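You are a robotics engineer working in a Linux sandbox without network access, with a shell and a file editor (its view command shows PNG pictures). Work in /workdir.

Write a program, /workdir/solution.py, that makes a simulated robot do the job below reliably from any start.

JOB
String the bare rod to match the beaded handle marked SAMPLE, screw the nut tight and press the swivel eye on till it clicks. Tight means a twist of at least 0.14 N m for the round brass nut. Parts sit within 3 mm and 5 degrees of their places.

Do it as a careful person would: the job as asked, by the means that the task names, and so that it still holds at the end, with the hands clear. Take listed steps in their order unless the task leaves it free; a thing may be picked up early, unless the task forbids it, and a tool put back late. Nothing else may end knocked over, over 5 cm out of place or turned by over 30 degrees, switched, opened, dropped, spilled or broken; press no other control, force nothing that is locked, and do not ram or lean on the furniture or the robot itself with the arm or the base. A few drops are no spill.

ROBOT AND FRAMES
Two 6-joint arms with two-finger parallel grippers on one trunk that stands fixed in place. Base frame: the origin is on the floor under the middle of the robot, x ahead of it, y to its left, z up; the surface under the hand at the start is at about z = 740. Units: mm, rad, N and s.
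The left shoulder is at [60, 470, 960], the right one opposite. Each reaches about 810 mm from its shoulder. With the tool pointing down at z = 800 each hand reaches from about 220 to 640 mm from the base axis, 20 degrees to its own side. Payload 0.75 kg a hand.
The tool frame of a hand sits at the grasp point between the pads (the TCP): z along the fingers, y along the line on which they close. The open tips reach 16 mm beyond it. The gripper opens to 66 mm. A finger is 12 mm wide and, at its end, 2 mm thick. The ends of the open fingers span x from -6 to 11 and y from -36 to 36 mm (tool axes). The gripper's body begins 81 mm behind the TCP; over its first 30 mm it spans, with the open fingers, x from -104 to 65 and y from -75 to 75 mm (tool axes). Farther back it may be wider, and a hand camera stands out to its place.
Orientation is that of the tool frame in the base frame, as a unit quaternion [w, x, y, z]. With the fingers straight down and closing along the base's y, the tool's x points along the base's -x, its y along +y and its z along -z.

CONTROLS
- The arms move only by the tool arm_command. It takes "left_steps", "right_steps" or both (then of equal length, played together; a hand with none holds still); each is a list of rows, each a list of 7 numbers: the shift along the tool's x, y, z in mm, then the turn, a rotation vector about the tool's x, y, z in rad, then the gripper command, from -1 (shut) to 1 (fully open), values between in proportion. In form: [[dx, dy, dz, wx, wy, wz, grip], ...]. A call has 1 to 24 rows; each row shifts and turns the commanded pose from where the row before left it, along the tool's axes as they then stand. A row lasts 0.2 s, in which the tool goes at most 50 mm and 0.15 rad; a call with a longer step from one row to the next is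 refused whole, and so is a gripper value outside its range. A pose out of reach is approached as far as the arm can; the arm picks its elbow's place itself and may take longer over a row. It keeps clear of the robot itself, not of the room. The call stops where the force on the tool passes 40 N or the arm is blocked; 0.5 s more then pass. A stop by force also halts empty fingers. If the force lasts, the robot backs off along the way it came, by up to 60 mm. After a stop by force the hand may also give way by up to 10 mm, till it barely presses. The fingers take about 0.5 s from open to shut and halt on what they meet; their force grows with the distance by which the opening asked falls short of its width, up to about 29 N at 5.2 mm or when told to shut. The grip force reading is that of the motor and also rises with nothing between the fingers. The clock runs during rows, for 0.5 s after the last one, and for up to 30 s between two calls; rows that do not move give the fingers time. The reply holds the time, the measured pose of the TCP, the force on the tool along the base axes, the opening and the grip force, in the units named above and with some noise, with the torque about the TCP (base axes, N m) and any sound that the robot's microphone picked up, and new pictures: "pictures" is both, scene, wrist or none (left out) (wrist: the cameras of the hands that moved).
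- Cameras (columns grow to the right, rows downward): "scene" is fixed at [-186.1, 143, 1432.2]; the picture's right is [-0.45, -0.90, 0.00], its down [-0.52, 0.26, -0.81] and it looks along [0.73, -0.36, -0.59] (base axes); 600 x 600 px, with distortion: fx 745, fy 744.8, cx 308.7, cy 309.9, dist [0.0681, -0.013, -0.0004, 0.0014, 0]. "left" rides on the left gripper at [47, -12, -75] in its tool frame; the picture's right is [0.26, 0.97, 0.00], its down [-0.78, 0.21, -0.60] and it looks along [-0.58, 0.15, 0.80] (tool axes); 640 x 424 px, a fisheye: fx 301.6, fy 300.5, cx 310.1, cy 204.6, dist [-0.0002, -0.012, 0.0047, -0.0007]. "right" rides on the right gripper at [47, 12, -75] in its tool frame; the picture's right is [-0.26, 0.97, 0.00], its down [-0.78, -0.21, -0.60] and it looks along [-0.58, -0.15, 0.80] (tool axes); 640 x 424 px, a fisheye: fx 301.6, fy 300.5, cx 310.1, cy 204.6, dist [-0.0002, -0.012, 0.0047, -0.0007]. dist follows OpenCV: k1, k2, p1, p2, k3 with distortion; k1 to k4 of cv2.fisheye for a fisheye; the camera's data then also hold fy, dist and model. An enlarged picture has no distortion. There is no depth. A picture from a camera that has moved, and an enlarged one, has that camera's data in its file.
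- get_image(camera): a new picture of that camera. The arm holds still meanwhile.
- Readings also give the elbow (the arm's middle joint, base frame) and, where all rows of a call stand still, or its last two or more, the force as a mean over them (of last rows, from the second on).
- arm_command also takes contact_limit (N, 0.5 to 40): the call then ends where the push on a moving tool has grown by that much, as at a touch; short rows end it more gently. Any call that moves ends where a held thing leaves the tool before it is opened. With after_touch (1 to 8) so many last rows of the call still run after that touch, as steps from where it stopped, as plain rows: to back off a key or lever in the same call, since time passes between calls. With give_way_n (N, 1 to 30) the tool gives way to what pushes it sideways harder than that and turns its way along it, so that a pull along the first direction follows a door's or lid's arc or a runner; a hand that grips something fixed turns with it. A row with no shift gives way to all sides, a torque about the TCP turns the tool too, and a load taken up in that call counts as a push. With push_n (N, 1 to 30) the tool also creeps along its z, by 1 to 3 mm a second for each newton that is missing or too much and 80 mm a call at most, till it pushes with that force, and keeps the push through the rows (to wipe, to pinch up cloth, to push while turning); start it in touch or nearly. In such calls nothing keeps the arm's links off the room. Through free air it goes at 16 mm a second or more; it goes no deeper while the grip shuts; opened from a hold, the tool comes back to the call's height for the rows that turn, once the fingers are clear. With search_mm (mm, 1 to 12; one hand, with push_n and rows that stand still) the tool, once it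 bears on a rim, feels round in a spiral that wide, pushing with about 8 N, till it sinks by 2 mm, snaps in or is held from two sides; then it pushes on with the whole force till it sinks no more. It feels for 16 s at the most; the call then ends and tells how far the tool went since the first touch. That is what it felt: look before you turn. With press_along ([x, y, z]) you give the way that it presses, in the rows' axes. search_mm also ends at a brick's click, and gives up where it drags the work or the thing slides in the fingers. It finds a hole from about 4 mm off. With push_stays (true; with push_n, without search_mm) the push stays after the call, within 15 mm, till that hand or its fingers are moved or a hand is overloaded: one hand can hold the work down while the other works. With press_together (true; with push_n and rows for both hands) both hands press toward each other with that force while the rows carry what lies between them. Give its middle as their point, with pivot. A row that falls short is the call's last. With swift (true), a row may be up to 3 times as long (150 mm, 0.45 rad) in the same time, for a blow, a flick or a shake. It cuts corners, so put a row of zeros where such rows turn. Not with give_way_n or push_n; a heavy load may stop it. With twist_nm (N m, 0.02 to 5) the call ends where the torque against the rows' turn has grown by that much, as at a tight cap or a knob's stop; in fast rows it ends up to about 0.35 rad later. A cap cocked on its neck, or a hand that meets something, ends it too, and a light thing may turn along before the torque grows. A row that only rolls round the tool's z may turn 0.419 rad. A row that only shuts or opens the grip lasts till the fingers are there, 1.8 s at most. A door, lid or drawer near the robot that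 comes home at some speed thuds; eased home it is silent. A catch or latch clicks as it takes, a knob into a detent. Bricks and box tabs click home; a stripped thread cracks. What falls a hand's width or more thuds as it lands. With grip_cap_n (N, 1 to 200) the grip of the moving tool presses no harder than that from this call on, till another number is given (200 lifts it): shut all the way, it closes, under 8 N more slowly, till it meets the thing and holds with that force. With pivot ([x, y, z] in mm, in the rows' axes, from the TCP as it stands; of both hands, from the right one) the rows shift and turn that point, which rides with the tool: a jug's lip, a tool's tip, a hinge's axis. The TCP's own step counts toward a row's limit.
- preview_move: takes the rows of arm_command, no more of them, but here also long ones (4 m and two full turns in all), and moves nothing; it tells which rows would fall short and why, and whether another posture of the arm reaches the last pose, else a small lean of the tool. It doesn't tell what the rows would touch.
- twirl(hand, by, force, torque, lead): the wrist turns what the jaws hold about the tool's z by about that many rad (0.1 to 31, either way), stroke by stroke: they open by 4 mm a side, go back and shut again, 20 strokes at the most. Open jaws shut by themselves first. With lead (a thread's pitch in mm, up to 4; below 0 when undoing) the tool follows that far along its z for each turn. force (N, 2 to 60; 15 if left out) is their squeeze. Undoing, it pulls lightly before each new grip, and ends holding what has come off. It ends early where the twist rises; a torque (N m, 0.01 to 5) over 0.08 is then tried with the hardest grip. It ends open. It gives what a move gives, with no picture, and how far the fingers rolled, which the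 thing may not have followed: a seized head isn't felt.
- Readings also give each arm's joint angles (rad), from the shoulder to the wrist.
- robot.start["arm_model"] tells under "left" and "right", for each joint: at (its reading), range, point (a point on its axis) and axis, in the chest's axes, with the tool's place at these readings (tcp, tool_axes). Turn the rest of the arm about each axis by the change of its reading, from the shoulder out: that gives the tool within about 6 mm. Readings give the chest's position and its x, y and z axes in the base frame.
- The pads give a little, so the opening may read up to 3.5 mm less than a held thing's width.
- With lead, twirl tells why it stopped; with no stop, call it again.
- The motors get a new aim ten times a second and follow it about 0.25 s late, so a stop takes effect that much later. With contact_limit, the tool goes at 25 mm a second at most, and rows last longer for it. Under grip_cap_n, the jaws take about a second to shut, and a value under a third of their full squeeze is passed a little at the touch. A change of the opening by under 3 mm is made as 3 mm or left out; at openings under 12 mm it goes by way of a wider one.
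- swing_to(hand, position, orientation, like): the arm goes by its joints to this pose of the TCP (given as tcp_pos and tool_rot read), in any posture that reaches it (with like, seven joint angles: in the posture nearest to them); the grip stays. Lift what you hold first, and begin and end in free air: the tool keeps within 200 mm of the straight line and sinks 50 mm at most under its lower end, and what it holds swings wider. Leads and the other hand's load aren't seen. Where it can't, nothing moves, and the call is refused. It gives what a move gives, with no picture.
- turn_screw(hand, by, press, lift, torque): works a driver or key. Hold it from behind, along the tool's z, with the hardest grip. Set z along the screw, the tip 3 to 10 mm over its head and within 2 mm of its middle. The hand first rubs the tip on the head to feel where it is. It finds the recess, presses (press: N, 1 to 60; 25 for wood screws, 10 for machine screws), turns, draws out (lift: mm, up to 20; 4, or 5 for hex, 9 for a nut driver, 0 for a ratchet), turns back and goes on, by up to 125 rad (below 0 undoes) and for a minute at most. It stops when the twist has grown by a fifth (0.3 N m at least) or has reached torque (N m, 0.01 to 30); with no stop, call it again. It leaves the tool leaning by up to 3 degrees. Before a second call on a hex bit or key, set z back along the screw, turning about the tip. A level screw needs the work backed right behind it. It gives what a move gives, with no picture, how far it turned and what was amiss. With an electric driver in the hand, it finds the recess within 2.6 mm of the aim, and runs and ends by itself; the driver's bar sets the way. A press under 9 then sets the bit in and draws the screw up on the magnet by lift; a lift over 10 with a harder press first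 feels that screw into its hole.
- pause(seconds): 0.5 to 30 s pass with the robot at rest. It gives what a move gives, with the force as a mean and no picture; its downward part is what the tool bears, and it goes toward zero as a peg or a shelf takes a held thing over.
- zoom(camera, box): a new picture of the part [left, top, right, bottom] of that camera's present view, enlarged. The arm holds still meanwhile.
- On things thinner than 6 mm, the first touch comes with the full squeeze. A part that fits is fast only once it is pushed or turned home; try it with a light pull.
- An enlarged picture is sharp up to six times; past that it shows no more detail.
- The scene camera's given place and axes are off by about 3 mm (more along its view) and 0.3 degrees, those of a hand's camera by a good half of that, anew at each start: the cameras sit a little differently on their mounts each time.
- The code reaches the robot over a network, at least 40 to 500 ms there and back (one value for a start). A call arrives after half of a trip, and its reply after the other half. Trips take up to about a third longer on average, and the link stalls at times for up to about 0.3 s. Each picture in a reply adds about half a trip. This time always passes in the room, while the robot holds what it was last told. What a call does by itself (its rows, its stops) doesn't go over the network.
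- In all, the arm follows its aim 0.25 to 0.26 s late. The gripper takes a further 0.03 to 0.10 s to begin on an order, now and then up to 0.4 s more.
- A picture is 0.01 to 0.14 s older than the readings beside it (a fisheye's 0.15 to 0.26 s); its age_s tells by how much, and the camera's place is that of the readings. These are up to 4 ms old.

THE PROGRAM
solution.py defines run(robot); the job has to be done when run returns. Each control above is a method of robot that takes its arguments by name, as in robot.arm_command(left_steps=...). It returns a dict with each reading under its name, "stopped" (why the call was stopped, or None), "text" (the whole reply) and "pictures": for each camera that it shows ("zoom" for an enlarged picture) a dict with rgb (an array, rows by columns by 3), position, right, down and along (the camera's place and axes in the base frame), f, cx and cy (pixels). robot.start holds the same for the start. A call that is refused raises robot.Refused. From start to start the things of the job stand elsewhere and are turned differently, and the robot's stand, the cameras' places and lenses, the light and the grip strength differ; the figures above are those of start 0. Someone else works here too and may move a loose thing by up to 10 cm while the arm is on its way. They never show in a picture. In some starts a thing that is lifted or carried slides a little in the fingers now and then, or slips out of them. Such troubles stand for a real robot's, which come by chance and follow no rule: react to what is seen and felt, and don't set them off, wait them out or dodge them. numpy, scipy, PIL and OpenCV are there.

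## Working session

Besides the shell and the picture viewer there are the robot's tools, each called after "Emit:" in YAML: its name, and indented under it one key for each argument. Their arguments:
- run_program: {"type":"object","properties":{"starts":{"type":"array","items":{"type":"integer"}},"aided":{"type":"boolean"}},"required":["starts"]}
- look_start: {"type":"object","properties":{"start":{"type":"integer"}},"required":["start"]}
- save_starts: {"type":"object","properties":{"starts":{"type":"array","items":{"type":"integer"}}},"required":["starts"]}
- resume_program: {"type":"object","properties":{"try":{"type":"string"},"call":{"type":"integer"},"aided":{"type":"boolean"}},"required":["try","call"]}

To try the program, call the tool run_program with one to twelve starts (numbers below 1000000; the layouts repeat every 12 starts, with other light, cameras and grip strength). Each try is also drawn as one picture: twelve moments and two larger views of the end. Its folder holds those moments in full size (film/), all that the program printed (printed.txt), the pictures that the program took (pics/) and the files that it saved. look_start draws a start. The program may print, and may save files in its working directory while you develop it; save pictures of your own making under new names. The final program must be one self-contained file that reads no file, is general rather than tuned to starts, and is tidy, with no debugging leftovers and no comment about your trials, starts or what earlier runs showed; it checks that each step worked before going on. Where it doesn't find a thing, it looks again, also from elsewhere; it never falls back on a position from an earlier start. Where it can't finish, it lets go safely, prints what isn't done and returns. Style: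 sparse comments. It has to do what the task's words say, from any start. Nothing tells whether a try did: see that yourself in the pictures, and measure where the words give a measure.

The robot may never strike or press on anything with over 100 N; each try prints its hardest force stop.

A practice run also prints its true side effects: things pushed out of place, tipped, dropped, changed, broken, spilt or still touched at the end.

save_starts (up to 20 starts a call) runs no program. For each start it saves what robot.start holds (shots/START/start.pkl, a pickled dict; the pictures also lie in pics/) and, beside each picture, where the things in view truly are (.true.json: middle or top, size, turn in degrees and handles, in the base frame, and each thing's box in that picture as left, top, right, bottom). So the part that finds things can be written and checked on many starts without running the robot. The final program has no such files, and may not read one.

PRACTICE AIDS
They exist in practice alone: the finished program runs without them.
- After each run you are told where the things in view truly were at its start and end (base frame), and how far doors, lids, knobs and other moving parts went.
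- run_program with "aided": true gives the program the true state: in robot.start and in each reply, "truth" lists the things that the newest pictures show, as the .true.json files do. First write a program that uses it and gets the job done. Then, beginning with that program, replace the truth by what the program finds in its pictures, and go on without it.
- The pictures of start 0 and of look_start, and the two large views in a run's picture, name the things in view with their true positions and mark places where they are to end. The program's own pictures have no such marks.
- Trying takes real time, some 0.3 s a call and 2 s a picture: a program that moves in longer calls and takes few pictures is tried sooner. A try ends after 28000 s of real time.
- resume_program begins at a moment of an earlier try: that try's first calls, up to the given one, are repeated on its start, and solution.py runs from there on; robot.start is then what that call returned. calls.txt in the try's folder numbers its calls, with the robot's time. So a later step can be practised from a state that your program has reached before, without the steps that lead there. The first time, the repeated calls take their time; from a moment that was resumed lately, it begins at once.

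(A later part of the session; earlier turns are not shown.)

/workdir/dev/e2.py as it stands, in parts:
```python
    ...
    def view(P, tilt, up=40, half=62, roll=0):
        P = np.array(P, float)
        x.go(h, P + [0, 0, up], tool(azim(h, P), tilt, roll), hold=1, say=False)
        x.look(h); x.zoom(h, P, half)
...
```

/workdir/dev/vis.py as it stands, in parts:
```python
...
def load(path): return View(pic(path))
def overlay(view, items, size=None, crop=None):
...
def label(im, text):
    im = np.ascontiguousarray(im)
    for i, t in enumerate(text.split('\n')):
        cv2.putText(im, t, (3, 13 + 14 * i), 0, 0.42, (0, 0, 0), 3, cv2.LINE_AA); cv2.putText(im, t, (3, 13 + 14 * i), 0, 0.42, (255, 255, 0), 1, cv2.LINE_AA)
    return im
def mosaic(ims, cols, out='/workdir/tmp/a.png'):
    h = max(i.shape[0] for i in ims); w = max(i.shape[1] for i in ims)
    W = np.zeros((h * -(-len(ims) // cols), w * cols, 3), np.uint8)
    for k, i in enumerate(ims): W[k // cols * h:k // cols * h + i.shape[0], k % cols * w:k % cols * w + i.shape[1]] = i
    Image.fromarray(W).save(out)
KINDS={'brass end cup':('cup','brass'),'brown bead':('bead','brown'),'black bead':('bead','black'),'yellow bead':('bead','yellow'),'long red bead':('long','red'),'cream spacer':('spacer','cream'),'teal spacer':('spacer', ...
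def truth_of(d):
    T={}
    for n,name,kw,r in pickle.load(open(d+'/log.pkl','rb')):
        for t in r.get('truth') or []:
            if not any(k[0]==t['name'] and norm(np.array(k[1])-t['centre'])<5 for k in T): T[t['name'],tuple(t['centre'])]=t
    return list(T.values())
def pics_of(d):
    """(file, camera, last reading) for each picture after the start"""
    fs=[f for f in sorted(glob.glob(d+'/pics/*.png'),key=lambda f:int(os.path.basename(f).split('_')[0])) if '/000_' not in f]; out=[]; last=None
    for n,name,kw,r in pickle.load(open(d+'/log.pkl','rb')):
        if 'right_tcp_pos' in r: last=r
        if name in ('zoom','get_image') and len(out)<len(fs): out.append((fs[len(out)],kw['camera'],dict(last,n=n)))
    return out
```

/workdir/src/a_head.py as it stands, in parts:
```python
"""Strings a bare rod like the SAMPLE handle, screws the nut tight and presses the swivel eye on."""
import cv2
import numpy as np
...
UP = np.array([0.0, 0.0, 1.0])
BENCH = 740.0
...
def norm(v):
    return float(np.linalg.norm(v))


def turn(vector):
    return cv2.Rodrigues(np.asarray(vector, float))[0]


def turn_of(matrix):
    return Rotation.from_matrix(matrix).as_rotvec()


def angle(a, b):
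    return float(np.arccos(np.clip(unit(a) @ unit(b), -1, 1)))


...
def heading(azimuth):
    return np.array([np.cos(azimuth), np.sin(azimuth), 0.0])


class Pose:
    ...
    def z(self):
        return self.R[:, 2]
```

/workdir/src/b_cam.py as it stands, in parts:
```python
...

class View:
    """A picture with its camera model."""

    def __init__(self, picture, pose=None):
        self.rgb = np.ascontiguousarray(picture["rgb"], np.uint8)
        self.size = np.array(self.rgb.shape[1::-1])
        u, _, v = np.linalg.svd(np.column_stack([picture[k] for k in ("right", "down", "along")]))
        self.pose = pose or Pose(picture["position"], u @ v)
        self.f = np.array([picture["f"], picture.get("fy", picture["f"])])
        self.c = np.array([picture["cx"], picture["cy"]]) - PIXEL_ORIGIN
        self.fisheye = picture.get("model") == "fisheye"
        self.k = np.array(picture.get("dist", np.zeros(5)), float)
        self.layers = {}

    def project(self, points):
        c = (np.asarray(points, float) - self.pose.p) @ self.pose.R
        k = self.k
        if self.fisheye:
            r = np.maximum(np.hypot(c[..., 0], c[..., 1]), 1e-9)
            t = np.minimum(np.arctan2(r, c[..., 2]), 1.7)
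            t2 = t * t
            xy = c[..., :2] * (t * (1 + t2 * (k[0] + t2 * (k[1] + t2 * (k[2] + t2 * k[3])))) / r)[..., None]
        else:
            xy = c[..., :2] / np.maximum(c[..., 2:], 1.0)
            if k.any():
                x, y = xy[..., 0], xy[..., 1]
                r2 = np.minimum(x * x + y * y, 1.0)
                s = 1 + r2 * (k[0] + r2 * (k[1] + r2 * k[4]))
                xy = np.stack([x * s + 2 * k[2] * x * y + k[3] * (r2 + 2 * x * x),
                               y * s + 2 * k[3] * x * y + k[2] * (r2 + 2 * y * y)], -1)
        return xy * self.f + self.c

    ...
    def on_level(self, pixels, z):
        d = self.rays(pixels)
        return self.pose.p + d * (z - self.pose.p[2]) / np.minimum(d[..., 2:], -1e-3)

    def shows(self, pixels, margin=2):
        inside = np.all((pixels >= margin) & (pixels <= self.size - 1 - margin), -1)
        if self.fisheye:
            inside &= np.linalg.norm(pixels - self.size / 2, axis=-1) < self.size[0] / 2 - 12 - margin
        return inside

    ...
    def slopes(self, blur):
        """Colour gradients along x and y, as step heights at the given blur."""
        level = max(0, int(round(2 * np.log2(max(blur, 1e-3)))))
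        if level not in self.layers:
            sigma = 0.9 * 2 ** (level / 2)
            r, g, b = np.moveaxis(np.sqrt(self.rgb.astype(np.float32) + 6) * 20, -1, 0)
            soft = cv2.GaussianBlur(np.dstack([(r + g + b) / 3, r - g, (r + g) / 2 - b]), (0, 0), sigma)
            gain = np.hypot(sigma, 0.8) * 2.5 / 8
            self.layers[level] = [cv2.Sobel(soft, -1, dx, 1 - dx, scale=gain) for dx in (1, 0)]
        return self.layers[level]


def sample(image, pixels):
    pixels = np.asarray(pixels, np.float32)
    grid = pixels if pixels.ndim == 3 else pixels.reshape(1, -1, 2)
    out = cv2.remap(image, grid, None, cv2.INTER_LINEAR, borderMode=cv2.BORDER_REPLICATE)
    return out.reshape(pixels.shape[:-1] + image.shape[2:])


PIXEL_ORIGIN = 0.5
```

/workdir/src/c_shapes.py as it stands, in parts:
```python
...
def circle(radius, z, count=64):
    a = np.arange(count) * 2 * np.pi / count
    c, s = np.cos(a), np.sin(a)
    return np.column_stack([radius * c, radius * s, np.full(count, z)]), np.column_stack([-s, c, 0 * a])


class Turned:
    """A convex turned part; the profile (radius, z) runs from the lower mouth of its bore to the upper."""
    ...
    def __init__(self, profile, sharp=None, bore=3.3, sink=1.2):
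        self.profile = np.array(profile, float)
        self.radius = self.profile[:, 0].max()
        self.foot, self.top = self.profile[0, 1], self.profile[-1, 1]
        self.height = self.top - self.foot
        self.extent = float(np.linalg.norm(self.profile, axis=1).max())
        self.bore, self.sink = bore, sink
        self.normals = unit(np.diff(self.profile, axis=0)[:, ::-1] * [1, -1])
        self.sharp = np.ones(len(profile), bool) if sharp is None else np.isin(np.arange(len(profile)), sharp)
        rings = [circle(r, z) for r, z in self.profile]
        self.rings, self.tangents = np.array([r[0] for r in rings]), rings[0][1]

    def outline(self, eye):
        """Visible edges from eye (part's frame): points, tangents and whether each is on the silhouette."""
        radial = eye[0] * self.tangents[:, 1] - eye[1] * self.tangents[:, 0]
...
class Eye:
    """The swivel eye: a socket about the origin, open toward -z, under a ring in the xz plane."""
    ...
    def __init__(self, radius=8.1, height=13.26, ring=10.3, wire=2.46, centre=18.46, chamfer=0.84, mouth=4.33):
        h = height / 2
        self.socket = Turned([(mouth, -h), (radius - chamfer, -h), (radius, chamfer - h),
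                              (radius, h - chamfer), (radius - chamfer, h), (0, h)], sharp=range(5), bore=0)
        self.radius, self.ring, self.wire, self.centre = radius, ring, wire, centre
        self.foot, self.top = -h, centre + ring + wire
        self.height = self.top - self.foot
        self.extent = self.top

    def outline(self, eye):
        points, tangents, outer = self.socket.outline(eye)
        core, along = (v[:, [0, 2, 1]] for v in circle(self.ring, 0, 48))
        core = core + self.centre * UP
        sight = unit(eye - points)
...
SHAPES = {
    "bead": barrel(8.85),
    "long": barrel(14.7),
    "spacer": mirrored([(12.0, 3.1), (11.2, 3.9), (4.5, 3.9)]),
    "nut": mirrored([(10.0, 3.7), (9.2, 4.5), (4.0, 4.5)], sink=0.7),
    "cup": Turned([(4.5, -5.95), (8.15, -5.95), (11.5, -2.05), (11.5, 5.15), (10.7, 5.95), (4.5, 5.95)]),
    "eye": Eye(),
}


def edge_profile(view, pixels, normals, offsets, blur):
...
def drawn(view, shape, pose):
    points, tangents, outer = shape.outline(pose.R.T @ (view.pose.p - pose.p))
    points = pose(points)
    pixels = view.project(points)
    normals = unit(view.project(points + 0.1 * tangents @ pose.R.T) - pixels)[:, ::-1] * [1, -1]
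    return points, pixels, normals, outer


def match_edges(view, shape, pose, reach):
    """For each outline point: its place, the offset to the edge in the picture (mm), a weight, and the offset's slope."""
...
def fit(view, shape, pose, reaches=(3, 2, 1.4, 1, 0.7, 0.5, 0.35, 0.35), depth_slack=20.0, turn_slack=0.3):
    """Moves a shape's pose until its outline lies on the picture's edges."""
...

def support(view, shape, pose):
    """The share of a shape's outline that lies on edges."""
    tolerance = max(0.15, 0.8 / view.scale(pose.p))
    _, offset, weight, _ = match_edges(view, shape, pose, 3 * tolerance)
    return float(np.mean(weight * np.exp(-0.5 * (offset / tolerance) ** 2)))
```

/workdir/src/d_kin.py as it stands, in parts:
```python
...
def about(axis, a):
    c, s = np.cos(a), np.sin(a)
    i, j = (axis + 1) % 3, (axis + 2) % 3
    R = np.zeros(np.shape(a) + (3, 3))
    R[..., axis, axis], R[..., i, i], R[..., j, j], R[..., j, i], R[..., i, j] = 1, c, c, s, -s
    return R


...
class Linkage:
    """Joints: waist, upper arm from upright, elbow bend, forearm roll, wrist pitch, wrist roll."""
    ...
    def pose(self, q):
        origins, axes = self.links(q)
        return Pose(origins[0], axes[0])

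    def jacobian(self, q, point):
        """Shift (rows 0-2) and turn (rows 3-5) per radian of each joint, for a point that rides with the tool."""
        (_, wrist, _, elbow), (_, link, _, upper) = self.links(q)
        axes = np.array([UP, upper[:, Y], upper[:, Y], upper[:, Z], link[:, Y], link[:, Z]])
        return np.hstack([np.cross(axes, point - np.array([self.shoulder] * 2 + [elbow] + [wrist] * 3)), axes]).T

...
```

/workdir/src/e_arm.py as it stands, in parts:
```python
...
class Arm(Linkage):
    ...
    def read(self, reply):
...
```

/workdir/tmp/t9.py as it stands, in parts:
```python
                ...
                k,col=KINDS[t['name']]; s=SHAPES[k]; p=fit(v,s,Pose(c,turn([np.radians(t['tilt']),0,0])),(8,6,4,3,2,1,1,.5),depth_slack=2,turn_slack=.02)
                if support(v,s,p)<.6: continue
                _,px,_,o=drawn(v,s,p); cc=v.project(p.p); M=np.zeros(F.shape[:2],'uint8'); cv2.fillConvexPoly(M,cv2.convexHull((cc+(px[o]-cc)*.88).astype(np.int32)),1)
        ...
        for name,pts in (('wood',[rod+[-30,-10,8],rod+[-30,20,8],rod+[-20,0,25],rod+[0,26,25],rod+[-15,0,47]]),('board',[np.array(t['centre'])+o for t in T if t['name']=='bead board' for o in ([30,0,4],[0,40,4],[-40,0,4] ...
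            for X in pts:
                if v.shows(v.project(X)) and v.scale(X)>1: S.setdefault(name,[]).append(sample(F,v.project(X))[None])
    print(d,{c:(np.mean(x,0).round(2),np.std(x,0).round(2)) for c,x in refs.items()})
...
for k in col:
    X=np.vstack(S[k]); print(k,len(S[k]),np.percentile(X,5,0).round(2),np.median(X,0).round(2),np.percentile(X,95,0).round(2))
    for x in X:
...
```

```bash
cd /workdir && python3 - <<'EOF'
import pickle, numpy as np
np.set_printoptions(precision=0, suppress=True, linewidth=200)
D=pickle.load(open('runs/007_start2/fr.pkl','rb')); last=None
for k,tag,aim,q,f in D:
    if k in (0,2,6,7) : print(k,tag.ljust(6),(1000*(aim-q)).round().astype(int),'moved',None if last is None else (1000*(q-last)).round().astype(int),f.round())
    last=q
EOF
head -20 runs/007_start2/trace.txt
```

```text
0 arrive [ -2  -5 -13   2  -9   0] moved None [-8.  1. -2.]
0 +      [ 3 -1 -8  3  7  9] moved [35 37 35 39 25 31] [-2. -0.  2.]
0 +      [ 5 -4 -3 -1  4  3] moved [ 6 11  3 12 11 14] [-0. -2.  3.]
0 +      [ 3 -7 -4  2  0  2] moved [6 7 6 1 7 4] [-6.  0.  2.]
0 0      [ 3 -8 -4  2 -1  1] moved [ 0  1 -1  0  1  1] [-5.  1.  1.]
0 -      [  4 -35 -12  -6  -7   4] moved [-51 -23 -41 -41 -44 -53] [ 2. -0. -3.]
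0 -      [  0 -32 -15  -2  -5  -3] moved [-16 -23 -18 -24 -22 -13] [ 2. -1. -3.]
0 -      [  2 -35  -9  -3  -8  -2] moved [-10  -5 -14  -7  -5  -9] [ 2. -0. -2.]
0 -      [ -1 -33 -11  -1  -7   3] moved [-2 -6 -2 -7 -5 -9] [ 4. -1. -2.]
0 0      [  0 -32 -11  -1  -6   4] moved [ 0 -1  0  0 -1 -1] [ 4. -2. -2.]
0 r      [  4 -26 -11   2   4   7] moved [ 2  0  6  3 -4  3] [ 5. -1. -1.]
0 r      [  2 -20  -5   4   2   9] moved [7 0 0 4 8 4] [ 7. -2.  1.]
0 r      [  4 -14  -7   2   6   3] moved [ 4  0  8  8  2 12] [ 6. -2.  2.]
0 r      [ 3 -7 -6  1  4  4] moved [7 0 5 7 8 5] [ 2. -1.  3.]
0 r      [ 5 -4 -3  0  3  7] moved [3 2 3 7 7 3] [1. 0. 1.]
0 r      [ 2 -4 -3  6  3  5] moved [9 6 7 0 6 8] [ 0. -0.  3.]
0 r      [ 3 -3 -8  3  6  6] moved [ 5  5 10  9  3  5] [-2. -0.  1.]
0 r      [ 4 -5 -1  1  5  8] moved [5 8 0 8 7 4] [-0. -1.  2.]
2 arrive [ -1 -13 -11   0   1   0] moved [ -14   34  -82  -16 -196  -12] [ 5. -1.  3.]
2 +      [  5 -11  -2   3  -1   9] moved [34 38 31 37 43 31] [-6.  2. -0.]
2 +      [  4  -4 -12   1   6   9] moved [ 8  1 18 10  1  7] [-3. -0.  1.]
2 +      [ 1 -3 -8  3  4  8] moved [7 3 0 2 6 5] [ 2. -1.  3.]
2 0      [  1  -3 -10   2   4   8] moved [0 0 1 1 0 0] [-1.  0.  3.]
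2 -      [  2 -50   4  -7 -16   4] moved [-51  -3 -64 -40 -30 -46] [ 4. -2. -2.]
2 -      [  0 -36  -6  -4   1  -5] moved [-18 -34 -10 -23 -37 -12] [18. -4.  3.]
2 -      [  1 -42  -3  -7  -6  -2] moved [ -8  -2 -11  -6  -1 -10] [ 0.  0. -5.]
2 -      [ -3 -43   4  -1  -7  -3] moved [  0  -3 -11 -10  -3  -3] [18. -4.  4.]
2 0      [ -3 -42   3  -1  -5  -3] moved [ 0 -2  1  0 -2  0] [18. -3.  3.]
2 r      [  3 -36  -2   4   1   3] moved [ 0  0 11  1  0  0] [17. -4.  3.]
2 r      [  4 -29   2  -1  -3   4] moved [ 5  0  2 11 10  5] [ 5. -2.  1.]
2 r      [  2 -23   1   1  -6   3] moved [ 9 -1  7  4  9  7] [-8.  1. -3.]
2 r      [  3 -17  13   2  -9   5] moved [ 5  1 -6  4  9  5] [2. 0. 1.]
2 r      [  2 -15  13   2  -9   3] moved [7 3 5 6 5 8] [0. 0. 3.]
2 r      [  1 -11  -9   3   1   3] moved [ 7  2 28  6 -4  6] [ 4. -0.  3.]
2 r      [ 3 -5 -6  3  5  4] moved [5 1 4 6 3 4] [1. 0. 3.]
2 r      [ 2 -7 -7  1  0  6] moved [ 7  8  7  7 11  5] [-11.   1.  -2.]
6 arrive [  0 -48  11  -6 -23   8] moved [ -14  -23  159  -12 -792  -19] [14. -3. -3.]
6 +      [ 4 -9 -2  2 -6  4] moved [36  0 53 32 23 43] [ 2. -1.  2.]
6 +      [ 4 -7 -4  5 -4  5] moved [ 9  6 10  5  7  7] [-3.  0.  2.]
6 +      [ 3 -7 -4  4 -5  7] moved [5 4 4 5 4 2] [-3.  1.  2.]
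6 0      [ 2 -7 -5  5 -5  7] moved [0 0 1 0 0 0] [-3.  0.  1.]
6 -      [  2 -46  -7  -4 -14   1] moved [-50 -11 -47 -42 -40 -45] [ 7. -1. -4.]
6 -      [  2 -48   0  -4 -18   1] moved [-19 -18 -27 -19 -16 -19] [10. -2. -4.]
6 -      [ -1 -48  -2  -5 -17   1] moved [-6 -9 -6 -8 -9 -9] [10. -2. -3.]
6 -      [ -2 -44  -5   0  -9   0] moved [ -3  -8  -2  -9 -12  -2] [12. -3. -3.]
6 0      [ -2 -43  -5   0  -9   0] moved [ 0 -1  0  0  0  0] [12. -3. -3.]
6 r      [  4 -37   1  -2  -8   6] moved [ 0  0  0  8  5 -1] [12. -2. -1.]
6 r      [  1 -30   5   6 -10   1] moved [ 9 -1  2 -2  7 12] [ 5. -1. -1.]
6 r      [  4 -25  -1   2  -3   4] moved [ 4  1 12 11  0  3] [ 7. -1.  0.]
6 r      [  1 -19   1   6  -5   0] moved [ 9  0  4  1  7 10] [ 2. -0.  0.]
6 r      [  1 -13  -5   8  -4   1] moved [ 6  0 12  4  5  5] [ 3. -0.  2.]
6 r      [ 4 -8 -4  1 -2  5] moved [ 4  0  5 13  4  1] [1. 0. 2.]
6 r      [ 3 -7 -3  3 -5  7] moved [ 7  6  5  4 10  5] [ 1. -0.  2.]
6 r      [  2  -9   1   4 -10   5] moved [ 7  7  2  5 10  8] [-3.  0.  2.]
7 arrive [  2 -26  -1  18   8 -11] moved [ -416  -370   833  1509   558 -2219] [ 8. -5. -5.]
7 +      [ 5  0 -1 13  7 -1] moved [36 14 40 44 42 30] [ 1. -1.  3.]
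7 +      [ 4 -2  4 13  7 -4] moved [10 10  3  9  8 11] [ 0. -1.  3.]
7 +      [ 3  0  0 10 10 -5] moved [4 2 8 7 1 5] [ 1. -0.  3.]
7 0      [ 3  0 -1 10  9 -4] moved [ 0  0  1  0  1 -1] [ 0. -0.  4.]
7 -      [  1 -31  -8   9  -3 -12] moved [-48 -19 -43 -49 -38 -42] [ 1. -1. -5.]
7 -      [  0 -35  -7   9  -4 -11] moved [-19 -17 -21 -20 -19 -22] [ 0. -0. -5.]
7 -      [ -1 -33  -6   9  -4  -9] moved [ -7 -10  -8  -7  -8  -9] [ 2. -1. -4.]
7 -      [ -2 -30 -10   8  -1 -10] moved [-3 -7 -1 -4 -7 -4] [ 1. -2. -5.]
7 0      [ -1 -27 -10  10   0  -9] moved [-1 -3  0 -2 -2  0] [ 2. -1. -4.]
7 r      [  4 -20  -4  13   6  -8] moved [ 1 -1  1  3  1  4] [ 1. -2. -3.]
7 r      [  6 -15   3  14   1  -3] moved [ 4  1 -1  5 11  1] [ 2. -2. -0.]
7 r      [ 6 -9  8 17  1 -5] moved [7 0 0 3 7 8] [-0. -0.  2.]
7 r      [ 5 -3  1 16  7 -3] moved [ 7  0 13  7  0  4] [ 1. -2.  2.]
7 r      [ 5 -6  6 15  2 -6] moved [ 5  9  1  6 11  9] [ 1. -0.  3.]
7 r      [ 4 -7  6 17  4 -7] moved [7 7 6 5 4 7] [-1. -0.  3.]
7 r      [ 5 -7  6 15  4 -6] moved [5 5 7 7 6 5] [-0.  1.  2.]
7 r      [ 4 -4  1 12  4 -6] moved [ 7  4 10 10  6  6] [-2.  2.  2.]
real 87.67 cpu 0.83
```

```bash
cd /workdir && python3 - <<'EOF'
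import sys; sys.path.insert(0,'dev')
from vis import *
np.set_printoptions(precision=1, suppress=True, linewidth=200)
s=pickle.load(open('runs/007_start2/log.pkl','rb'))[0][3]; K=Linkage(s['arm_model']['right'],np.array(s['chest position']))
D=pickle.load(open('runs/007_start2/fr.pkl','rb')); last=None
for k,tag,aim,q,f in D:
    a,b=K.pose(aim),K.pose(q); R=about(Z,-q[0])
    if k in (0,1,2) : print(k,tag.ljust(6),R@(a.p-b.p),(1000*R@turn_of(a.R@b.R.T)).round(), (q/0.001534)%1)
EOF
```

```text
0 arrive [ 4.4 -0.4  6. ] [  2. -26.  -2.] [0.8 0.9 0.2 0.7 0.1 0.1]
0 +      [0.6 1.9 3. ] [ 2. -2. -6.] [0.7 0.7 0.1 0.1 0.2 0.4]
0 +      [-0.1  2.1  2.8] [-1. -3.  3.] [0.6 0.9 0.9 0.8 0.3 0.4]
0 +      [1.  1.8 4.4] [  2. -11.   0.] [0.4 0.4 0.5 0.5 0.2 0.3]
0 0      [1.1 1.7 4.4] [  2. -13.   1.] [0.6 0.9 0.  0.4 0.1 0.1]
0 -      [ 3.3  0.5 19.4] [ -6. -55.   0.] [0.3 0.9 0.2 0.5 0.4 0.5]
0 -      [ 2.9 -0.5 19.3] [ -2. -52.   3.] [0.9 1.  0.7 0.7 0.3 0.2]
0 -      [ 1.8  0.1 18.9] [ -4. -52.   4.] [0.6 0.5 0.6 0.3 0.9 0.6]
0 -      [ 1.9 -0.4 18.9] [ -0. -51.  -3.] [0.4 0.8 0.6 0.8 0.3 0.6]
0 0      [ 1.8 -0.3 18.5] [ -1. -50.  -4.] [0.3 0.3 0.4 1.  0.9 0.9]
0 r      [ 0.2  2.1 15.3] [  3. -33.  -4.] [0.6 0.1 0.1 0.9 0.2 0.8]
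0 r      [-0.2  1.8 10.6] [  4. -23.  -7.] [0.5 0.8 0.3 0.7 0.7 0.4]
0 r      [-0.3  2.   8.3] [  2. -15.   0.] [0.3 0.9 0.4 0.2 0.  0.2]
0 r      [0.2 1.4 5.1] [ 1. -9. -1.] [1.  0.6 0.7 0.5 0.  0.6]
0 r      [-0.1  2.4  2.4] [ 0. -4. -2.] [0.1 0.  0.5 0.9 0.8 0.4]
0 r      [0.1 2.3 2.8] [ 6. -4. -3.] [0.9 0.2 1.  0.2 0.4 0.6]
0 r      [0.5 1.9 3.6] [ 3. -5. -4.] [0.5 0.5 0.6 1.  0.4 0.7]
0 r      [-0.7  2.   2.7] [ 0. -2. -4.] [0.5 0.7 0.5 0.4 0.3 0.3]
1 arrive [ 1.5 -0.5  7.3] [ -4. -18.  -2.] [0.3 0.8 0.9 0.5 0.2 0.4]
1 +      [-0.8  1.3  3.2] [ 3. -5.  0.] [0.8 0.5 0.8 0.2 0.2 0.5]
1 +      [-0.6  0.4  3.2] [ 3. -5. -1.] [0.2 0.1 0.1 0.3 0.8 0.1]
1 +      [-0.3  0.9  4.6] [  3. -11.  -0.] [0.3 0.6 0.2 0.7 1.  0.6]
1 0      [-0.1  0.8  5.1] [  3. -12.  -1.] [0.4 1.  0.7 0.6 0.9 0. ]
1 -      [ 2.1 -0.6 24. ] [ -5. -58.   2.] [0.2 0.3 0.1 0.9 1.  0.3]
1 -      [ 1.  -2.1 24.4] [ -2. -57.  -0.] [0.1 0.1 0.3 0.2 0.6 0.3]
1 -      [ 0.9 -1.5 23.1] [ -2. -52.  -0.] [0.2 0.5 0.8 0.9 1.  0.5]
1 -      [ 0.2 -2.  23.3] [  1. -51.  -2.] [0.7 0.1 0.7 0.8 0.1 0.6]
1 0      [ 0.2 -1.9 22.8] [  1. -50.  -2.] [0.6 0.6 0.3 0.8 0.4 0.6]
1 r      [ 0.1  1.4 17. ] [  6. -39.  -0.] [0.7 0.9 0.1 0.5 0.8 0.4]
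1 r      [-1.4  1.5 11.8] [ -1. -23.  -2.] [0.7 0.3 0.  0.3 0.6 0.1]
1 r      [-1.5  0.7 10.2] [ -0. -17.  -2.] [0.9 1.  0.3 0.3 0.5 0.2]
1 r      [-1.6  0.8  6.3] [ 1. -8. -2.] [0.9 0.8 0.8 0.6 0.1 0.7]
1 r      [-0.3  0.8  5.1] [  7. -12.  -2.] [0.4 0.7 0.9 0.4 0.4 1. ]
1 r      [-0.4  2.2  5.1] [  1. -14.  -2.] [0.9 0.9 0.6 0.4 0.3 0.3]
1 r      [0.  1.5 5.2] [ -3. -15.  -2.] [0.8 0.2 0.8 0.7 0.1 0.1]
1 r      [0.3 1.5 5.9] [  2. -13.  -3.] [0.  0.1 0.9 0.1 0.9 0.3]
2 arrive [ 1.1 -0.8 11. ] [  0. -23.  -1.] [0.6 0.1 0.4 0.9 0.9 0.2]
2 +      [0.6 3.2 6.6] [  4. -14.  -4.] [0.6 0.7 0.5 0.1 0.7 0.4]
2 +      [1.1 2.5 5.9] [  1. -10.  -5.] [0.1 0.6 0.3 0.7 0.  0.2]
2 +      [0.9 1.4 4.2] [ 4. -7. -6.] [0.7 0.5 0.6 0.7 0.3 0.8]
2 0      [1.1 1.3 4.7] [ 3. -8. -6.] [0.5 0.6 0.4 0.3 0.1 0.7]
2 -      [ 1.4 -0.2 27.5] [ -7. -62.  -2.] [0.5 0.5 0.9 0.1 0.8 0.9]
2 -      [-0.8 -0.7 22.8] [ -5. -41.   4.] [0.7 0.5 0.3 0.1 0.7 0.3]
2 -      [-0.5 -1.  25.8] [ -7. -52.   2.] [0.3 0.2 0.4 0.4 0.7 0.6]
2 -      [-1.8 -1.9 24. ] [ -1. -46.   0.] [0.1 0.4 0.9 0.8 0.7 0.6]
2 0      [-2.  -1.7 23.3] [ -1. -43.   0.] [0.8 0.3 0.6 0.8 0.2 0.4]
2 r      [-1.7  2.5 21.2] [  5. -37.   1.] [0.  0.4 0.8 0.8 0.6 0.5]
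2 r      [-1.2  2.3 16.5] [ -0. -31.   0.] [0.  0.1 0.3 0.  0.8 0.6]
2 r      [ 0.   1.2 12.9] [  2. -28.  -1.] [0.7 0.6 0.7 0.7 0.9 0. ]
2 r      [-0.9  2.   6. ] [  3. -14.  -2.] [1.  0.  0.1 0.5 0.8 0. ]
2 r      [-1.   1.4  4.2] [  3. -10.  -1.] [0.5 0.3 0.4 0.5 0.3 0.2]
2 r      [0.9 1.1 9. ] [  3. -18.  -1.] [0.8 0.7 0.7 0.2 0.8 0.2]
2 r      [-0.   2.   5.1] [ 4. -7. -1.] [0.8 0.1 0.2 0.9 0.5 0. ]
2 r      [1.1 1.3 6.5] [  2. -15.  -3.] [0.1 0.3 0.6 0.8 0.6 0.1]
```

```bash
cd /workdir
sed -i 's/support(v,s,p)<.6/support(v,s,p)<.4/; s/for X in pts/for W in pts/; s/v.shows(v.project(X)) and v.scale(X)>1: S.setdefault(name,\[\]).append(sample(F,v.project(X))/v.shows(v.project(W)) and v.scale(W)>1: S.setdefault(name,[]).append(sample(F,v.project(W))/; s/    X=np.vstack(S\[k\]);/    if k not in S: print(k,"none"); continue\n    X=np.vstack(S[k]);/' tmp/t9.py && python3 tmp/t9.py
```

```text
runs/005_start1 {'scene': (array([-0.26, -0.11,  4.89], dtype=float32), array([0.01, 0.  , 0.04], dtype=float32)), 'right': (array([-0.24, -0.1 ,  5.01], dtype=float32), array([0.01, 0.  , 0.05], dtype=float32))}
runs/005_start10 {'scene': (array([-0.26, -0.13,  4.91], dtype=float32), array([0.01, 0.  , 0.08], dtype=float32)), 'right': (array([-0.23, -0.17,  4.9 ], dtype=float32), array([0.  , 0.  , 0.04], dtype=float32))}
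runs/005_start11 {'scene': (array([-0.24, -0.12,  4.86], dtype=float32), array([0.01, 0.  , 0.05], dtype=float32)), 'right': (array([-0.27, -0.11,  4.76], dtype=float32), array([0.01, 0.  , 0.07], dtype=float32))}
runs/005_start2 {'scene': (array([-0.31, -0.09,  4.95], dtype=float32), array([0.01, 0.  , 0.04], dtype=float32)), 'right': (array([-0.27, -0.1 ,  4.85], dtype=float32), array([0.01, 0.  , 0.03], dtype=float32))}
runs/005_start4 {'scene': (array([-0.27, -0.07,  4.84], dtype=float32), array([0.01, 0.  , 0.05], dtype=float32)), 'right': (array([-0.3 , -0.06,  4.95], dtype=float32), array([0.01, 0.  , 0.06], dtype=float32))}
runs/005_start8 {'scene': (array([-0.24, -0.1 ,  4.86], dtype=float32), array([0.01, 0.  , 0.06], dtype=float32)), 'right': (array([-0.23, -0.12,  4.94], dtype=float32), array([0.01, 0.  , 0.05], dtype=float32))}
bench 134 [-0.03 -0.01 -0.18] [ 0. -0. -0.] [0.04 0.02 0.07]
board 72 [-0.5   0.13 -0.11] [0.18 0.16 0.3 ] [0.19 0.17 0.36]
wood 148 [ 0.39 -0.24 -0.29] [ 0.42 -0.14  0.3 ] [ 0.46 -0.1   0.46]
brass 27 [ 0.22 -0.66 -0.43] [ 0.41 -0.5   0.22] [ 0.46 -0.27  0.66]
brown 27 [ 0.43 -0.36 -0.86] [ 0.62 -0.27  0.01] [ 0.67 -0.    0.26]
black 19 [-0.02 -0.01 -1.32] [ 0.24  0.14 -0.85] [ 0.29  0.18 -0.07]
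yellow 13 [ 0.35 -1.11 -0.19] [ 0.44 -0.91  0.53] [ 0.47 -0.33  0.65]
red 15 [ 0.73 -0.06 -0.6 ] [ 1.16  0.03 -0.02] [1.37 0.14 0.48]
cream 27 [ 0.2  -0.04 -0.3 ] [0.28 0.03 0.59] [0.31 0.08 0.69]
teal 27 [-0.73  0.07 -0.63] [-0.65  0.13  0.21] [-0.36  0.14  0.28]
pink 6 [ 0.63  0.27 -0.15] [0.65 0.28 0.56] [0.69 0.29 0.67]
```

View /workdir/tmp/a.png

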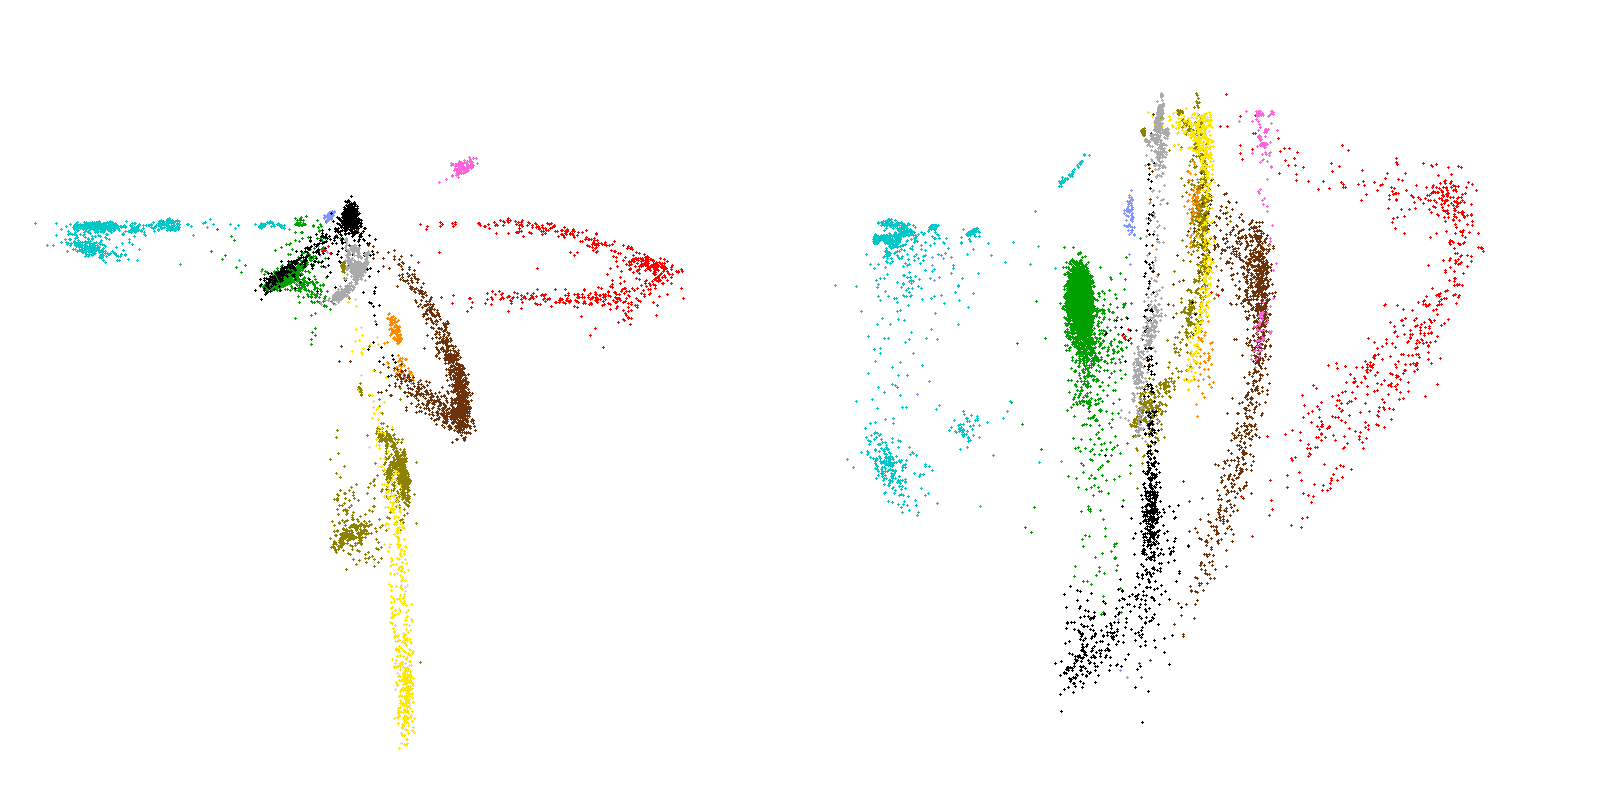

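```bash
cd /workdir && python3 - <<'EOF'
import sys; sys.path.insert(0,'dev')
from vis import *
L=pickle.load(open('runs/007_start2/log.pkl','rb')); s=L[0][3]; K=Linkage(s['arm_model']['right'],np.array(s['chest position']))
D=pickle.load(open('runs/007_start2/fr.pkl','rb')); R=[r for n,name,kw,r in L[3:]]
print(len(D),len(R))
T=np.array([K.jacobian(q,K.pose(q).p).T@np.concatenate([np.array(r['right_wrist_force'])/1000,r['right_moment']]) for (k,tag,aim,q,f),r in zip(D,R)])
E=np.array([aim-q for k,tag,aim,q,f in D]); P=np.array([d[0] for d in D])
for j in range(6):
    A=np.column_stack([E[:,j]]+[P==k for k in range(8)]); c,*_=np.linalg.lstsq(A,T[:,j],rcond=None)
    print(j,c.round(2),'res',np.std(T[:,j]-A@c).round(3),'sd',np.std(T[:,j]).round(3))
EOF
grep -v '^  # . ' runs/006_start2/trace.txt | head -40; sed -n 20,40p dev/e4.py
```

```text
144 144
0 [-14.24  -0.12  -0.13   0.02   0.1   -0.08   0.06   0.12  -0.37] res 0.303 sd 0.343
1 [-65.64  -1.04  -1.36  -1.91  -0.65  -1.01  -1.36  -1.72  -0.75] res 0.86 sd 1.264
2 [-85.46  -0.81  -0.24  -1.12  -0.67  -0.75  -0.05  -1.    -0.28] res 1.251 sd 1.384
3 [-5.14 -0.09 -0.08 -0.02  0.02 -0.06 -0.02  0.01  0.14] res 0.176 sd 0.184
4 [26.59 -0.12 -0.12 -0.7  -0.31 -0.19  0.03 -0.49 -0.42] res 1.106 sd 1.139
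5 [-5.4   0.01  0.    0.02  0.    0.    0.01  0.01 -0.05] res 0.035 sd 0.04
swing test
89.8 [ 299.5 -350.1  895.2] [0.463, -0.18, 0.0, 2.36, 0.002, 0.878, -0.044]
90.5 [ 299.1 -349.8  895.3] [0.463, -0.182, 0.0, 2.36, 0.005, 0.88, -0.044]
[ 297.2 -351.7  950.2]
[ 298.8 -351.1  899.8]
  # 89 preview_move every row is in reach
every row is in reach
  # 90 preview_move right hand would fall short: row 1 (row 1: the arm is stretched; short by 165.0 mm and 0.0 rad; no clear posture reaches the last pose from here)
right hand would fall short: row 1 (row 1: the arm is stretched; short by 165.0 mm and 0.0 rad; no clear posture reaches the last pose from here)
[ 300.2 -399.   775.1] [-0.1  1.   3.4]
  # 92 arm_command stopped in row 8 (right hand): the force on the tool changed by as much as was asked; the commanded pose now lies on the row's line, as far along as the tool got
3 False [ 298.9 -400.4  758.1] [ 0.1 -0.9 -2. ] 97.5
[ 299.4 -400.2  758.1] [3.8 0.9 3.6]
[ 300.6 -400.2  777.4] [1.5 1.3 4. ]
  # 96 arm_command stopped in row 9 (right hand): the force on the tool changed by as much as was asked; the commanded pose now lies on the row's line, as far along as the tool got
6 False [ 300.4 -400.7  758.2] [-1.2 -1.   9.6] 103.2
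[ 300.4 -400.7  758.3] [-0.4 -1.1  7.7]
[ 301.  -400.4  777.4] [-2.  -0.3  2.8]
  # 100 arm_command stopped in row 9 (right hand): the force on the tool changed by as much as was asked; the commanded pose now lies on the row's line, as far along as the tool got
10 False [ 301.5 -400.1  758.1] [ 0.3  0.9 -0.3] 108.9
[ 301.2 -400.1  758.1] [ 0.5 -0.3 -0.2]
[ 299.6 -400.3  777.7] [-0.2 -1.4  3.4]
push [ 299.7 -400.   768. ] [-0.8 -0.5  3.7] 114.7
after [ 299.7 -400.   767.9] [-1.3  0.3  3.6] 115.9
[ 300.6 -399.6  775. ] [-0.5  0.5  3.1]
1 65.9 119.1
0 33.0 120.1
-0.3 22.9 121.2
-0.6 12.8 122.2
real 103.56 cpu 1.12
    dbg('swing test')
    for P in (Pose([300, -350, 900], leaning(0.5, 0.1)),) * 2:
        x, y, z, w = Rotation.from_matrix(P.R).as_quat()
        r = R.read(robot.swing_to(hand='right', position=list(map(float, P.p)), orientation=[float(v) for v in (w, x, y, z)]))
        dbg(r['t'], R.tool.p, r['right_joint angles']); R.aim = P
    R.line(P.shifted(UP * 60), 30); dbg(R.tool.p); R.line(P, 30); dbg(R.tool.p)
    dbg(robot.preview_move(right_steps=[[0, 0, 0, 0, 0, 0, 1]])['text'])
    dbg(robot.preview_move(right_steps=[[-500, 0, 0, 0, 0, 0, 1]])['text'])
    R.grip = -1; R.line(Pose([300, -400, 775], P.R), 20, rest=2); dbg(R.tool.p, R.force)
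    for lim in (3, 6, 10):
        a = R.line(Pose([300, -400, 745], P.R), 3, contact_limit=lim); dbg(lim, a, R.tool.p, R.force, robot.t)
        R.line(R.aim, rest=2); dbg(R.tool.p, R.force)
        R.line(Pose([300, -400, 795], P.R), 20); R.line(Pose([300, -400, 775], P.R), 10); dbg(R.tool.p, R.force)
    R.send([R.aim] * 10, push_n=5); dbg('push', R.tool.p, R.force, robot.t)
    R.send([R.aim] * 3); dbg('after', R.tool.p, R.force, robot.t)
    R.aim = R.tool
    R.line(Pose([300, -400, 795], P.R), 20); R.line(Pose([300, -400, 775], P.R), 10); dbg(R.tool.p, R.force)
    for g in (1, 0, -0.3, -0.6):
        R.grip = g; R.send([R.aim]); dbg(g, R.opening, robot.t); R.zoom(R.tool([0, 0, 5]), 45)
```

```bash
cd /workdir && python3 - <<'EOF'
import re
s=open('src/b_cam.py').read()
s=s.replace('''        self.layers = {}
''','''        self.layers = {}
        self.hidden = np.zeros(self.rgb.shape[:2], np.uint8)
''')
s=s.replace('''        if self.fisheye:
            inside &= np.linalg.norm(pixels - self.size / 2, axis=-1) < self.size[0] / 2 - 12 - margin
        return inside
''','''        return inside & (sample(self.hidden, pixels) == 0)

    def paint(self, mask, points):
        """Fills a mask with the picture of the convex body that the points span."""
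        points = points[(points - self.pose.p) @ self.pose.z > 5]
        if len(points) > 2:
            pixels = self.project(points) * mask.shape[1] / self.size[0]
            cv2.fillConvexPoly(mask, cv2.convexHull(np.round(pixels).astype(np.int32)), 1)
        return mask
''')
s=s.replace('''        return self.layers[level]
''','''        return self.layers[level]

    @cached_property
    def tones(self):
        """Log red/green, log blue/green and log brightness at half size, relative to the bench's."""
        light = np.log(cv2.pyrDown(self.rgb).astype(np.float32) + 8)
        tones = np.dstack([light[..., 0] - light[..., 1], light[..., 2] - light[..., 1], light.max(2)])
        green = np.all(abs(tones - BENCH_TONE) < [0.13, 0.12, 0.7], -1)
        return tones - (np.median(tones[green], 0) if green.mean() > 0.03 else BENCH_TONE)

    @cached_property
    def labels(self):
        known, weight = np.array([tone for _, tone in PALETTE], np.float32), np.float32([1, 1, 0.1])
        return ((known ** 2) @ weight - 2 * self.tones @ (known * weight).T).argmin(-1)

    def mask(self, *colours):
        return np.array([name in colours for name, _ in PALETTE], np.uint8)[self.labels] * (1 - self.hidden[::2, ::2])
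''')
s=s.replace('''

PIXEL_ORIGIN = 0.5
''','')
s=s.replace('- PIXEL_ORIGIN','- 0.5')
s=s.replace('''class View:''','''BENCH_TONE = np.float32([-0.26, -0.11, 4.9])
PALETTE = [(name, tone) for name, tones in {
    "bench": [(0, 0, 0), (0, 0, -0.55), (0.07, -0.04, -0.15), (-0.1, 0.02, 0)],
    "board": [(0.18, 0.16, 0.3), (0.18, 0.15, -0.1)],
    "wood": [(0.41, -0.13, 0.35), (0.43, -0.22, -0.25)],
    "brass": [(0.42, -0.46, 0.5), (0.41, -0.5, 0), (0.25, -0.62, -0.4), (0.25, -0.33, 0.7), (0.3, -0.5, -0.9)],
    "yellow": [(0.44, -1.0, 0.5), (0.43, -0.82, 0.3)],
    "brown": [(0.64, -0.33, 0.1), (0.6, -0.15, 0.2), (0.5, -0.27, -0.75), (0.62, -0.32, -0.3)],
    "red": [(1.3, 0, 0.3), (1.15, -0.05, -0.2), (0.85, -0.04, -0.6), (0.98, 0.12, 0.5)],
    "black": [(0.25, 0.16, -0.9), (0.05, 0, -1.3), (0.25, 0.16, -0.5), (0.25, 0.12, -2.0)],
    "cream": [(0.28, 0.04, 0.6), (0.21, -0.04, -0.25), (0.25, 0, 0.1), (0.26, 0.11, 0.75)],
    "teal": [(-0.65, 0.13, 0.2), (-0.65, 0.08, -0.6), (-0.4, 0.14, 0.25)],
    "pink": [(0.65, 0.28, 0.55), (0.65, 0.28, -0.15)],
}.items() for tone in tones]


class View:''')
open('src/b_cam.py','w').write(s)
s=open('src/a_head.py').read()
s=s.replace('import cv2','from functools import cached_property\nfrom itertools import product\n\nimport cv2',1)
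open('src/a_head.py','w').write(s)
s=open('src/c_shapes.py').read()
s=s.replace('''rings]), rings[0][1]
''','''rings]), rings[0][1]
        self.skin = self.rings[:, ::4].reshape(-1, 3)
        self.bodies = [self.skin]
''')
s=s.replace('''        self.extent = self.top
''','''        self.extent = self.top
        hoop = np.array([circle(ring + wire * np.cos(a), wire * np.sin(a), 16)[0] for a in np.arange(6) * np.pi / 3])
        hoop = hoop[..., [0, 2, 1]] + centre * UP
        self.skin = np.vstack([self.socket.skin, *hoop])
        self.bodies = [self.socket.skin] + [hoop[:, [k - 1, k]].reshape(-1, 3) for k in range(16)]
''')
s=s.replace('''    "eye": Eye(),
}
''','''    "eye": Eye(),
}
ROD_END = Turned([(3, -45), (3, -22), (3, -1), (2, 0), (0, 0)], sharp=(1, 3), bore=0)
''')
i=s.index('def support')
s=s[:i]+'''def support(view, shape, pose):
    """The share of a shape's outline that lies on edges, as far as the picture shows it."""
    tolerance = max(0.15, 0.8 / view.scale(pose.p))
    _, offset, weight, _ = match_edges(view, shape, pose, 3 * tolerance)
    _, pixels, _, outer = drawn(view, shape, pose)
    worth = np.where(outer, 1.0, 0.5)
    return float(worth @ (weight * np.exp(-0.5 * (offset / tolerance) ** 2)) / max(worth @ view.shows(pixels), worth.sum() / 2))


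'''
open('src/c_shapes.py','w').write(s)
EOF
cat > src/cc_parts.py <<'EOF'
# ---------------------------------------------------------------- finding the loose parts

FORMS = {"brown": ["bead"], "black": ["bead"], "yellow": ["bead"], "red": ["long"], "cream": ["spacer"],
         "teal": ["spacer"], "pink": ["spacer"], "brass": ["cup", "nut", "eye"]}
FLIP = turn([np.pi, 0, 0])
CLOSE = (1.4, 1, 0.7, 0.5, 0.35, 0.35)


class Part:
    def __init__(self, colour, form, pose, score):
        self.colour, self.form, self.pose, self.score = colour, form, pose, score
        self.mark = None

    @property
    def shape(self):
        return SHAPES[self.form]

    @property
    def skin(self):
        return self.pose(self.shape.skin)

    @property
    def axis(self):
        """The bore's direction, upward."""
        return self.pose.z * np.copysign(1, self.pose.z[2])

    @property
    def flat(self):
        return angle(self.axis, UP) < 0.15


def silhouette(view, shape, pose):
    mask = np.zeros(view.labels.shape, np.uint8)
    for body in shape.bodies:
        view.paint(mask, pose(body))
    return mask


def grown(mask, pixels):
    return cv2.distanceTransform(1 - mask, cv2.DIST_L2, 3) <= pixels


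def likeness(view, colour, form, pose):
    """How well (0 to 1) a part at this pose explains the picture's edges and colours."""
    shape, scale = SHAPES[form], view.scale(pose.p) / 2
    inside, seen, mask = silhouette(view, shape, pose), view.hidden[::2, ::2] == 0, view.mask(colour)
    around = grown(inside, 3 * scale + 2) & ~grown(inside, 0.7 * scale + 1) & seen
    inside = (inside > 0) & seen
    if not inside.any() or not around.any():
        return 0.0
    return support(view, shape, pose) * min(1.0, mask[inside].mean() / 0.55) * (1 - 0.6 * mask[around].mean())


def attitudes(form, level):
    """Ways for a part to lie: at level 0 the usual ones, then leaning on something, then on its side."""
    if form == "eye":
        ways = [[(1.8, 0)], [(1.45, 0), (2.1, 0)], [(0, 0), (1.75, 0.7), (1.75, -0.7)]][level]
        return [turn(UP * a) @ turn([tilt, 0, 0]) @ turn(UP * roll) for tilt, roll in ways for a in np.arange(12) * np.pi / 6]
    tilt, count = [(0, 1), (0.62, 7), (1.5, 8)][level]
    ends = [np.eye(3), FLIP] if form == "cup" else [np.eye(3)]
    return [turn(tilt * heading(a)) @ end for a in np.arange(count) * (np.pi if level == 2 else 2 * np.pi) / count for end in ends]


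def recognise(view, colour, point, depth_slack, forms=None, enough=0.72):
    """The part of a colour that best explains the blob at a point."""
    best = Part(colour, FORMS[colour][0], Pose(point), 0.0)
    for level in range(3):
        rough = []
        for form in forms or FORMS[colour]:
            for R in attitudes(form, level):
                pose = Pose(point - R[:, 2] * (7 if form == "eye" else 0), R)
                pose = fit(view, SHAPES[form], pose, (5, 4, 3), depth_slack / 4, 0.02)
                pose = fit(view, SHAPES[form], pose, (3, 2.2, 1.6, 1.1, 0.8), depth_slack)
                rough.append((support(view, SHAPES[form], pose), form, pose))
        for _, form, pose in sorted(rough, key=lambda r: -r[0])[:3]:
            pose = fit(view, SHAPES[form], pose, CLOSE, depth_slack)
            score = likeness(view, colour, form, pose) - 0.02 * level
            if score > best.score:
                best = Part(colour, form, pose, score)
        if best.score > enough:
            break
    return best


def blobs(view, colour):
    """Places at bench height where the picture has a patch of this colour about as large as a part."""
    mask = view.mask(colour).astype(np.float32)
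    scale = view.scale(view.on_level(view.size / 2, BENCH)) / 2
    shrink = min(1.0, 0.5 / scale)
    mask = cv2.resize(mask, None, fx=shrink, fy=shrink, interpolation=cv2.INTER_AREA)
    sigma = max(8 * scale * shrink, 1.0)
    heat = cv2.GaussianBlur(mask, (0, 0), sigma, borderType=cv2.BORDER_CONSTANT) - cv2.GaussianBlur(mask, (0, 0), 3 * sigma)
    peak = cv2.dilate(heat, np.ones((2 * int(1.5 * sigma) + 1,) * 2, np.uint8))
    rows, columns = np.nonzero((heat == peak) & (heat > 0.2))
    pixels = (np.column_stack([columns, rows]) + 0.5) * view.size[0] / mask.shape[1] - 0.5
    return [view.on_level(pixel, BENCH + 10) for pixel in pixels]


EOF
cat > tmp/t11.py <<'EOF'
import sys,time; sys.path.insert(0,'dev')
from vis import *
ims=[]
for d in sorted(glob.glob('runs/005*')):
    T=[t for t in truth_of(d)]; z=[f for f,c,r in pics_of(d) if c=='scene' and 'zoom' in f]
    t0=time.time(); out=[]
    for f in z[4:-2]:
        v=load(f); mid=v.on_level(v.size/2,750)
        for col in FORMS:
            for p in blobs(v,col):
                if norm(p-mid)>25: continue
                b=recognise(v,col,p,3); t=min(T,key=lambda t:norm(b.pose.p-t['centre'])); e=norm(b.pose.p-t['centre'])
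                tilt=np.degrees(angle(b.pose.z if b.form in('cup','eye') else b.axis,UP)); tt=t['tilt'] if b.form in('cup','eye') else min(t['tilt'],180-t['tilt'])
                ok=KINDS.get(t['name'])==(b.form,col) and e<20 and abs(tilt-tt)<10
                if ok: out.append(f"{col[:3]}{b.form[0]} {b.score:.2f}")
                if not ok or b.score<.5: ims.append(label(overlay(v,[(b.shape,b.pose)],220,30),f"{d[-2:]} {t['name']} {tt}\n{col} {b.form} {tilt:.0f} {b.score:.2f} e{e:.0f}"))
    print(d,round(time.time()-t0,1),', '.join(out))
mosaic(ims,7)
EOF
python3 tmp/t11.py
```

```text
runs/005_start1 5.9 brob 0.68, cres 0.42, blab 0.55, teas 0.75, teas 0.44, blab 0.44, cres 0.65, brob 0.63, brac 0.49, bran 0.75, brae 0.65, yelb 0.50
runs/005_start10 7.8 brac 0.47, brob 0.67, cres 0.58, teas 0.68, redl 0.54, teas 0.67, cres 0.47, brob 0.68, brac 0.47, bran 0.88, brae 0.58, pins 0.45
runs/005_start11 8.2 brac 0.47, brob 0.49, cres 0.54, blab 0.17, teas 0.45, redl 0.35, teas 0.44, blab 0.36, cres 0.56, brob 0.62, brac 0.39, bran 0.87, brae 0.67
runs/005_start2 10.3 brac 0.45, brob 0.53, cres 0.51, blab 0.54, teas 0.57, redl 0.40, teas 0.68, cres 0.50, brob 0.59, brac 0.41, bran 0.89, yelb 0.46
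runs/005_start4 8.5 brac 0.47, brob 0.60, cres 0.38, blab 0.60, teas 0.46, blab 0.57, brob 0.68, brac 0.34, bran 0.84, brae 0.41, yelb 0.55
runs/005_start8 7.2 brob 0.51, teas 0.49, blab 0.62, cres 0.49, brob 0.60, brac 0.43, bran 0.74, yelb 0.56
```

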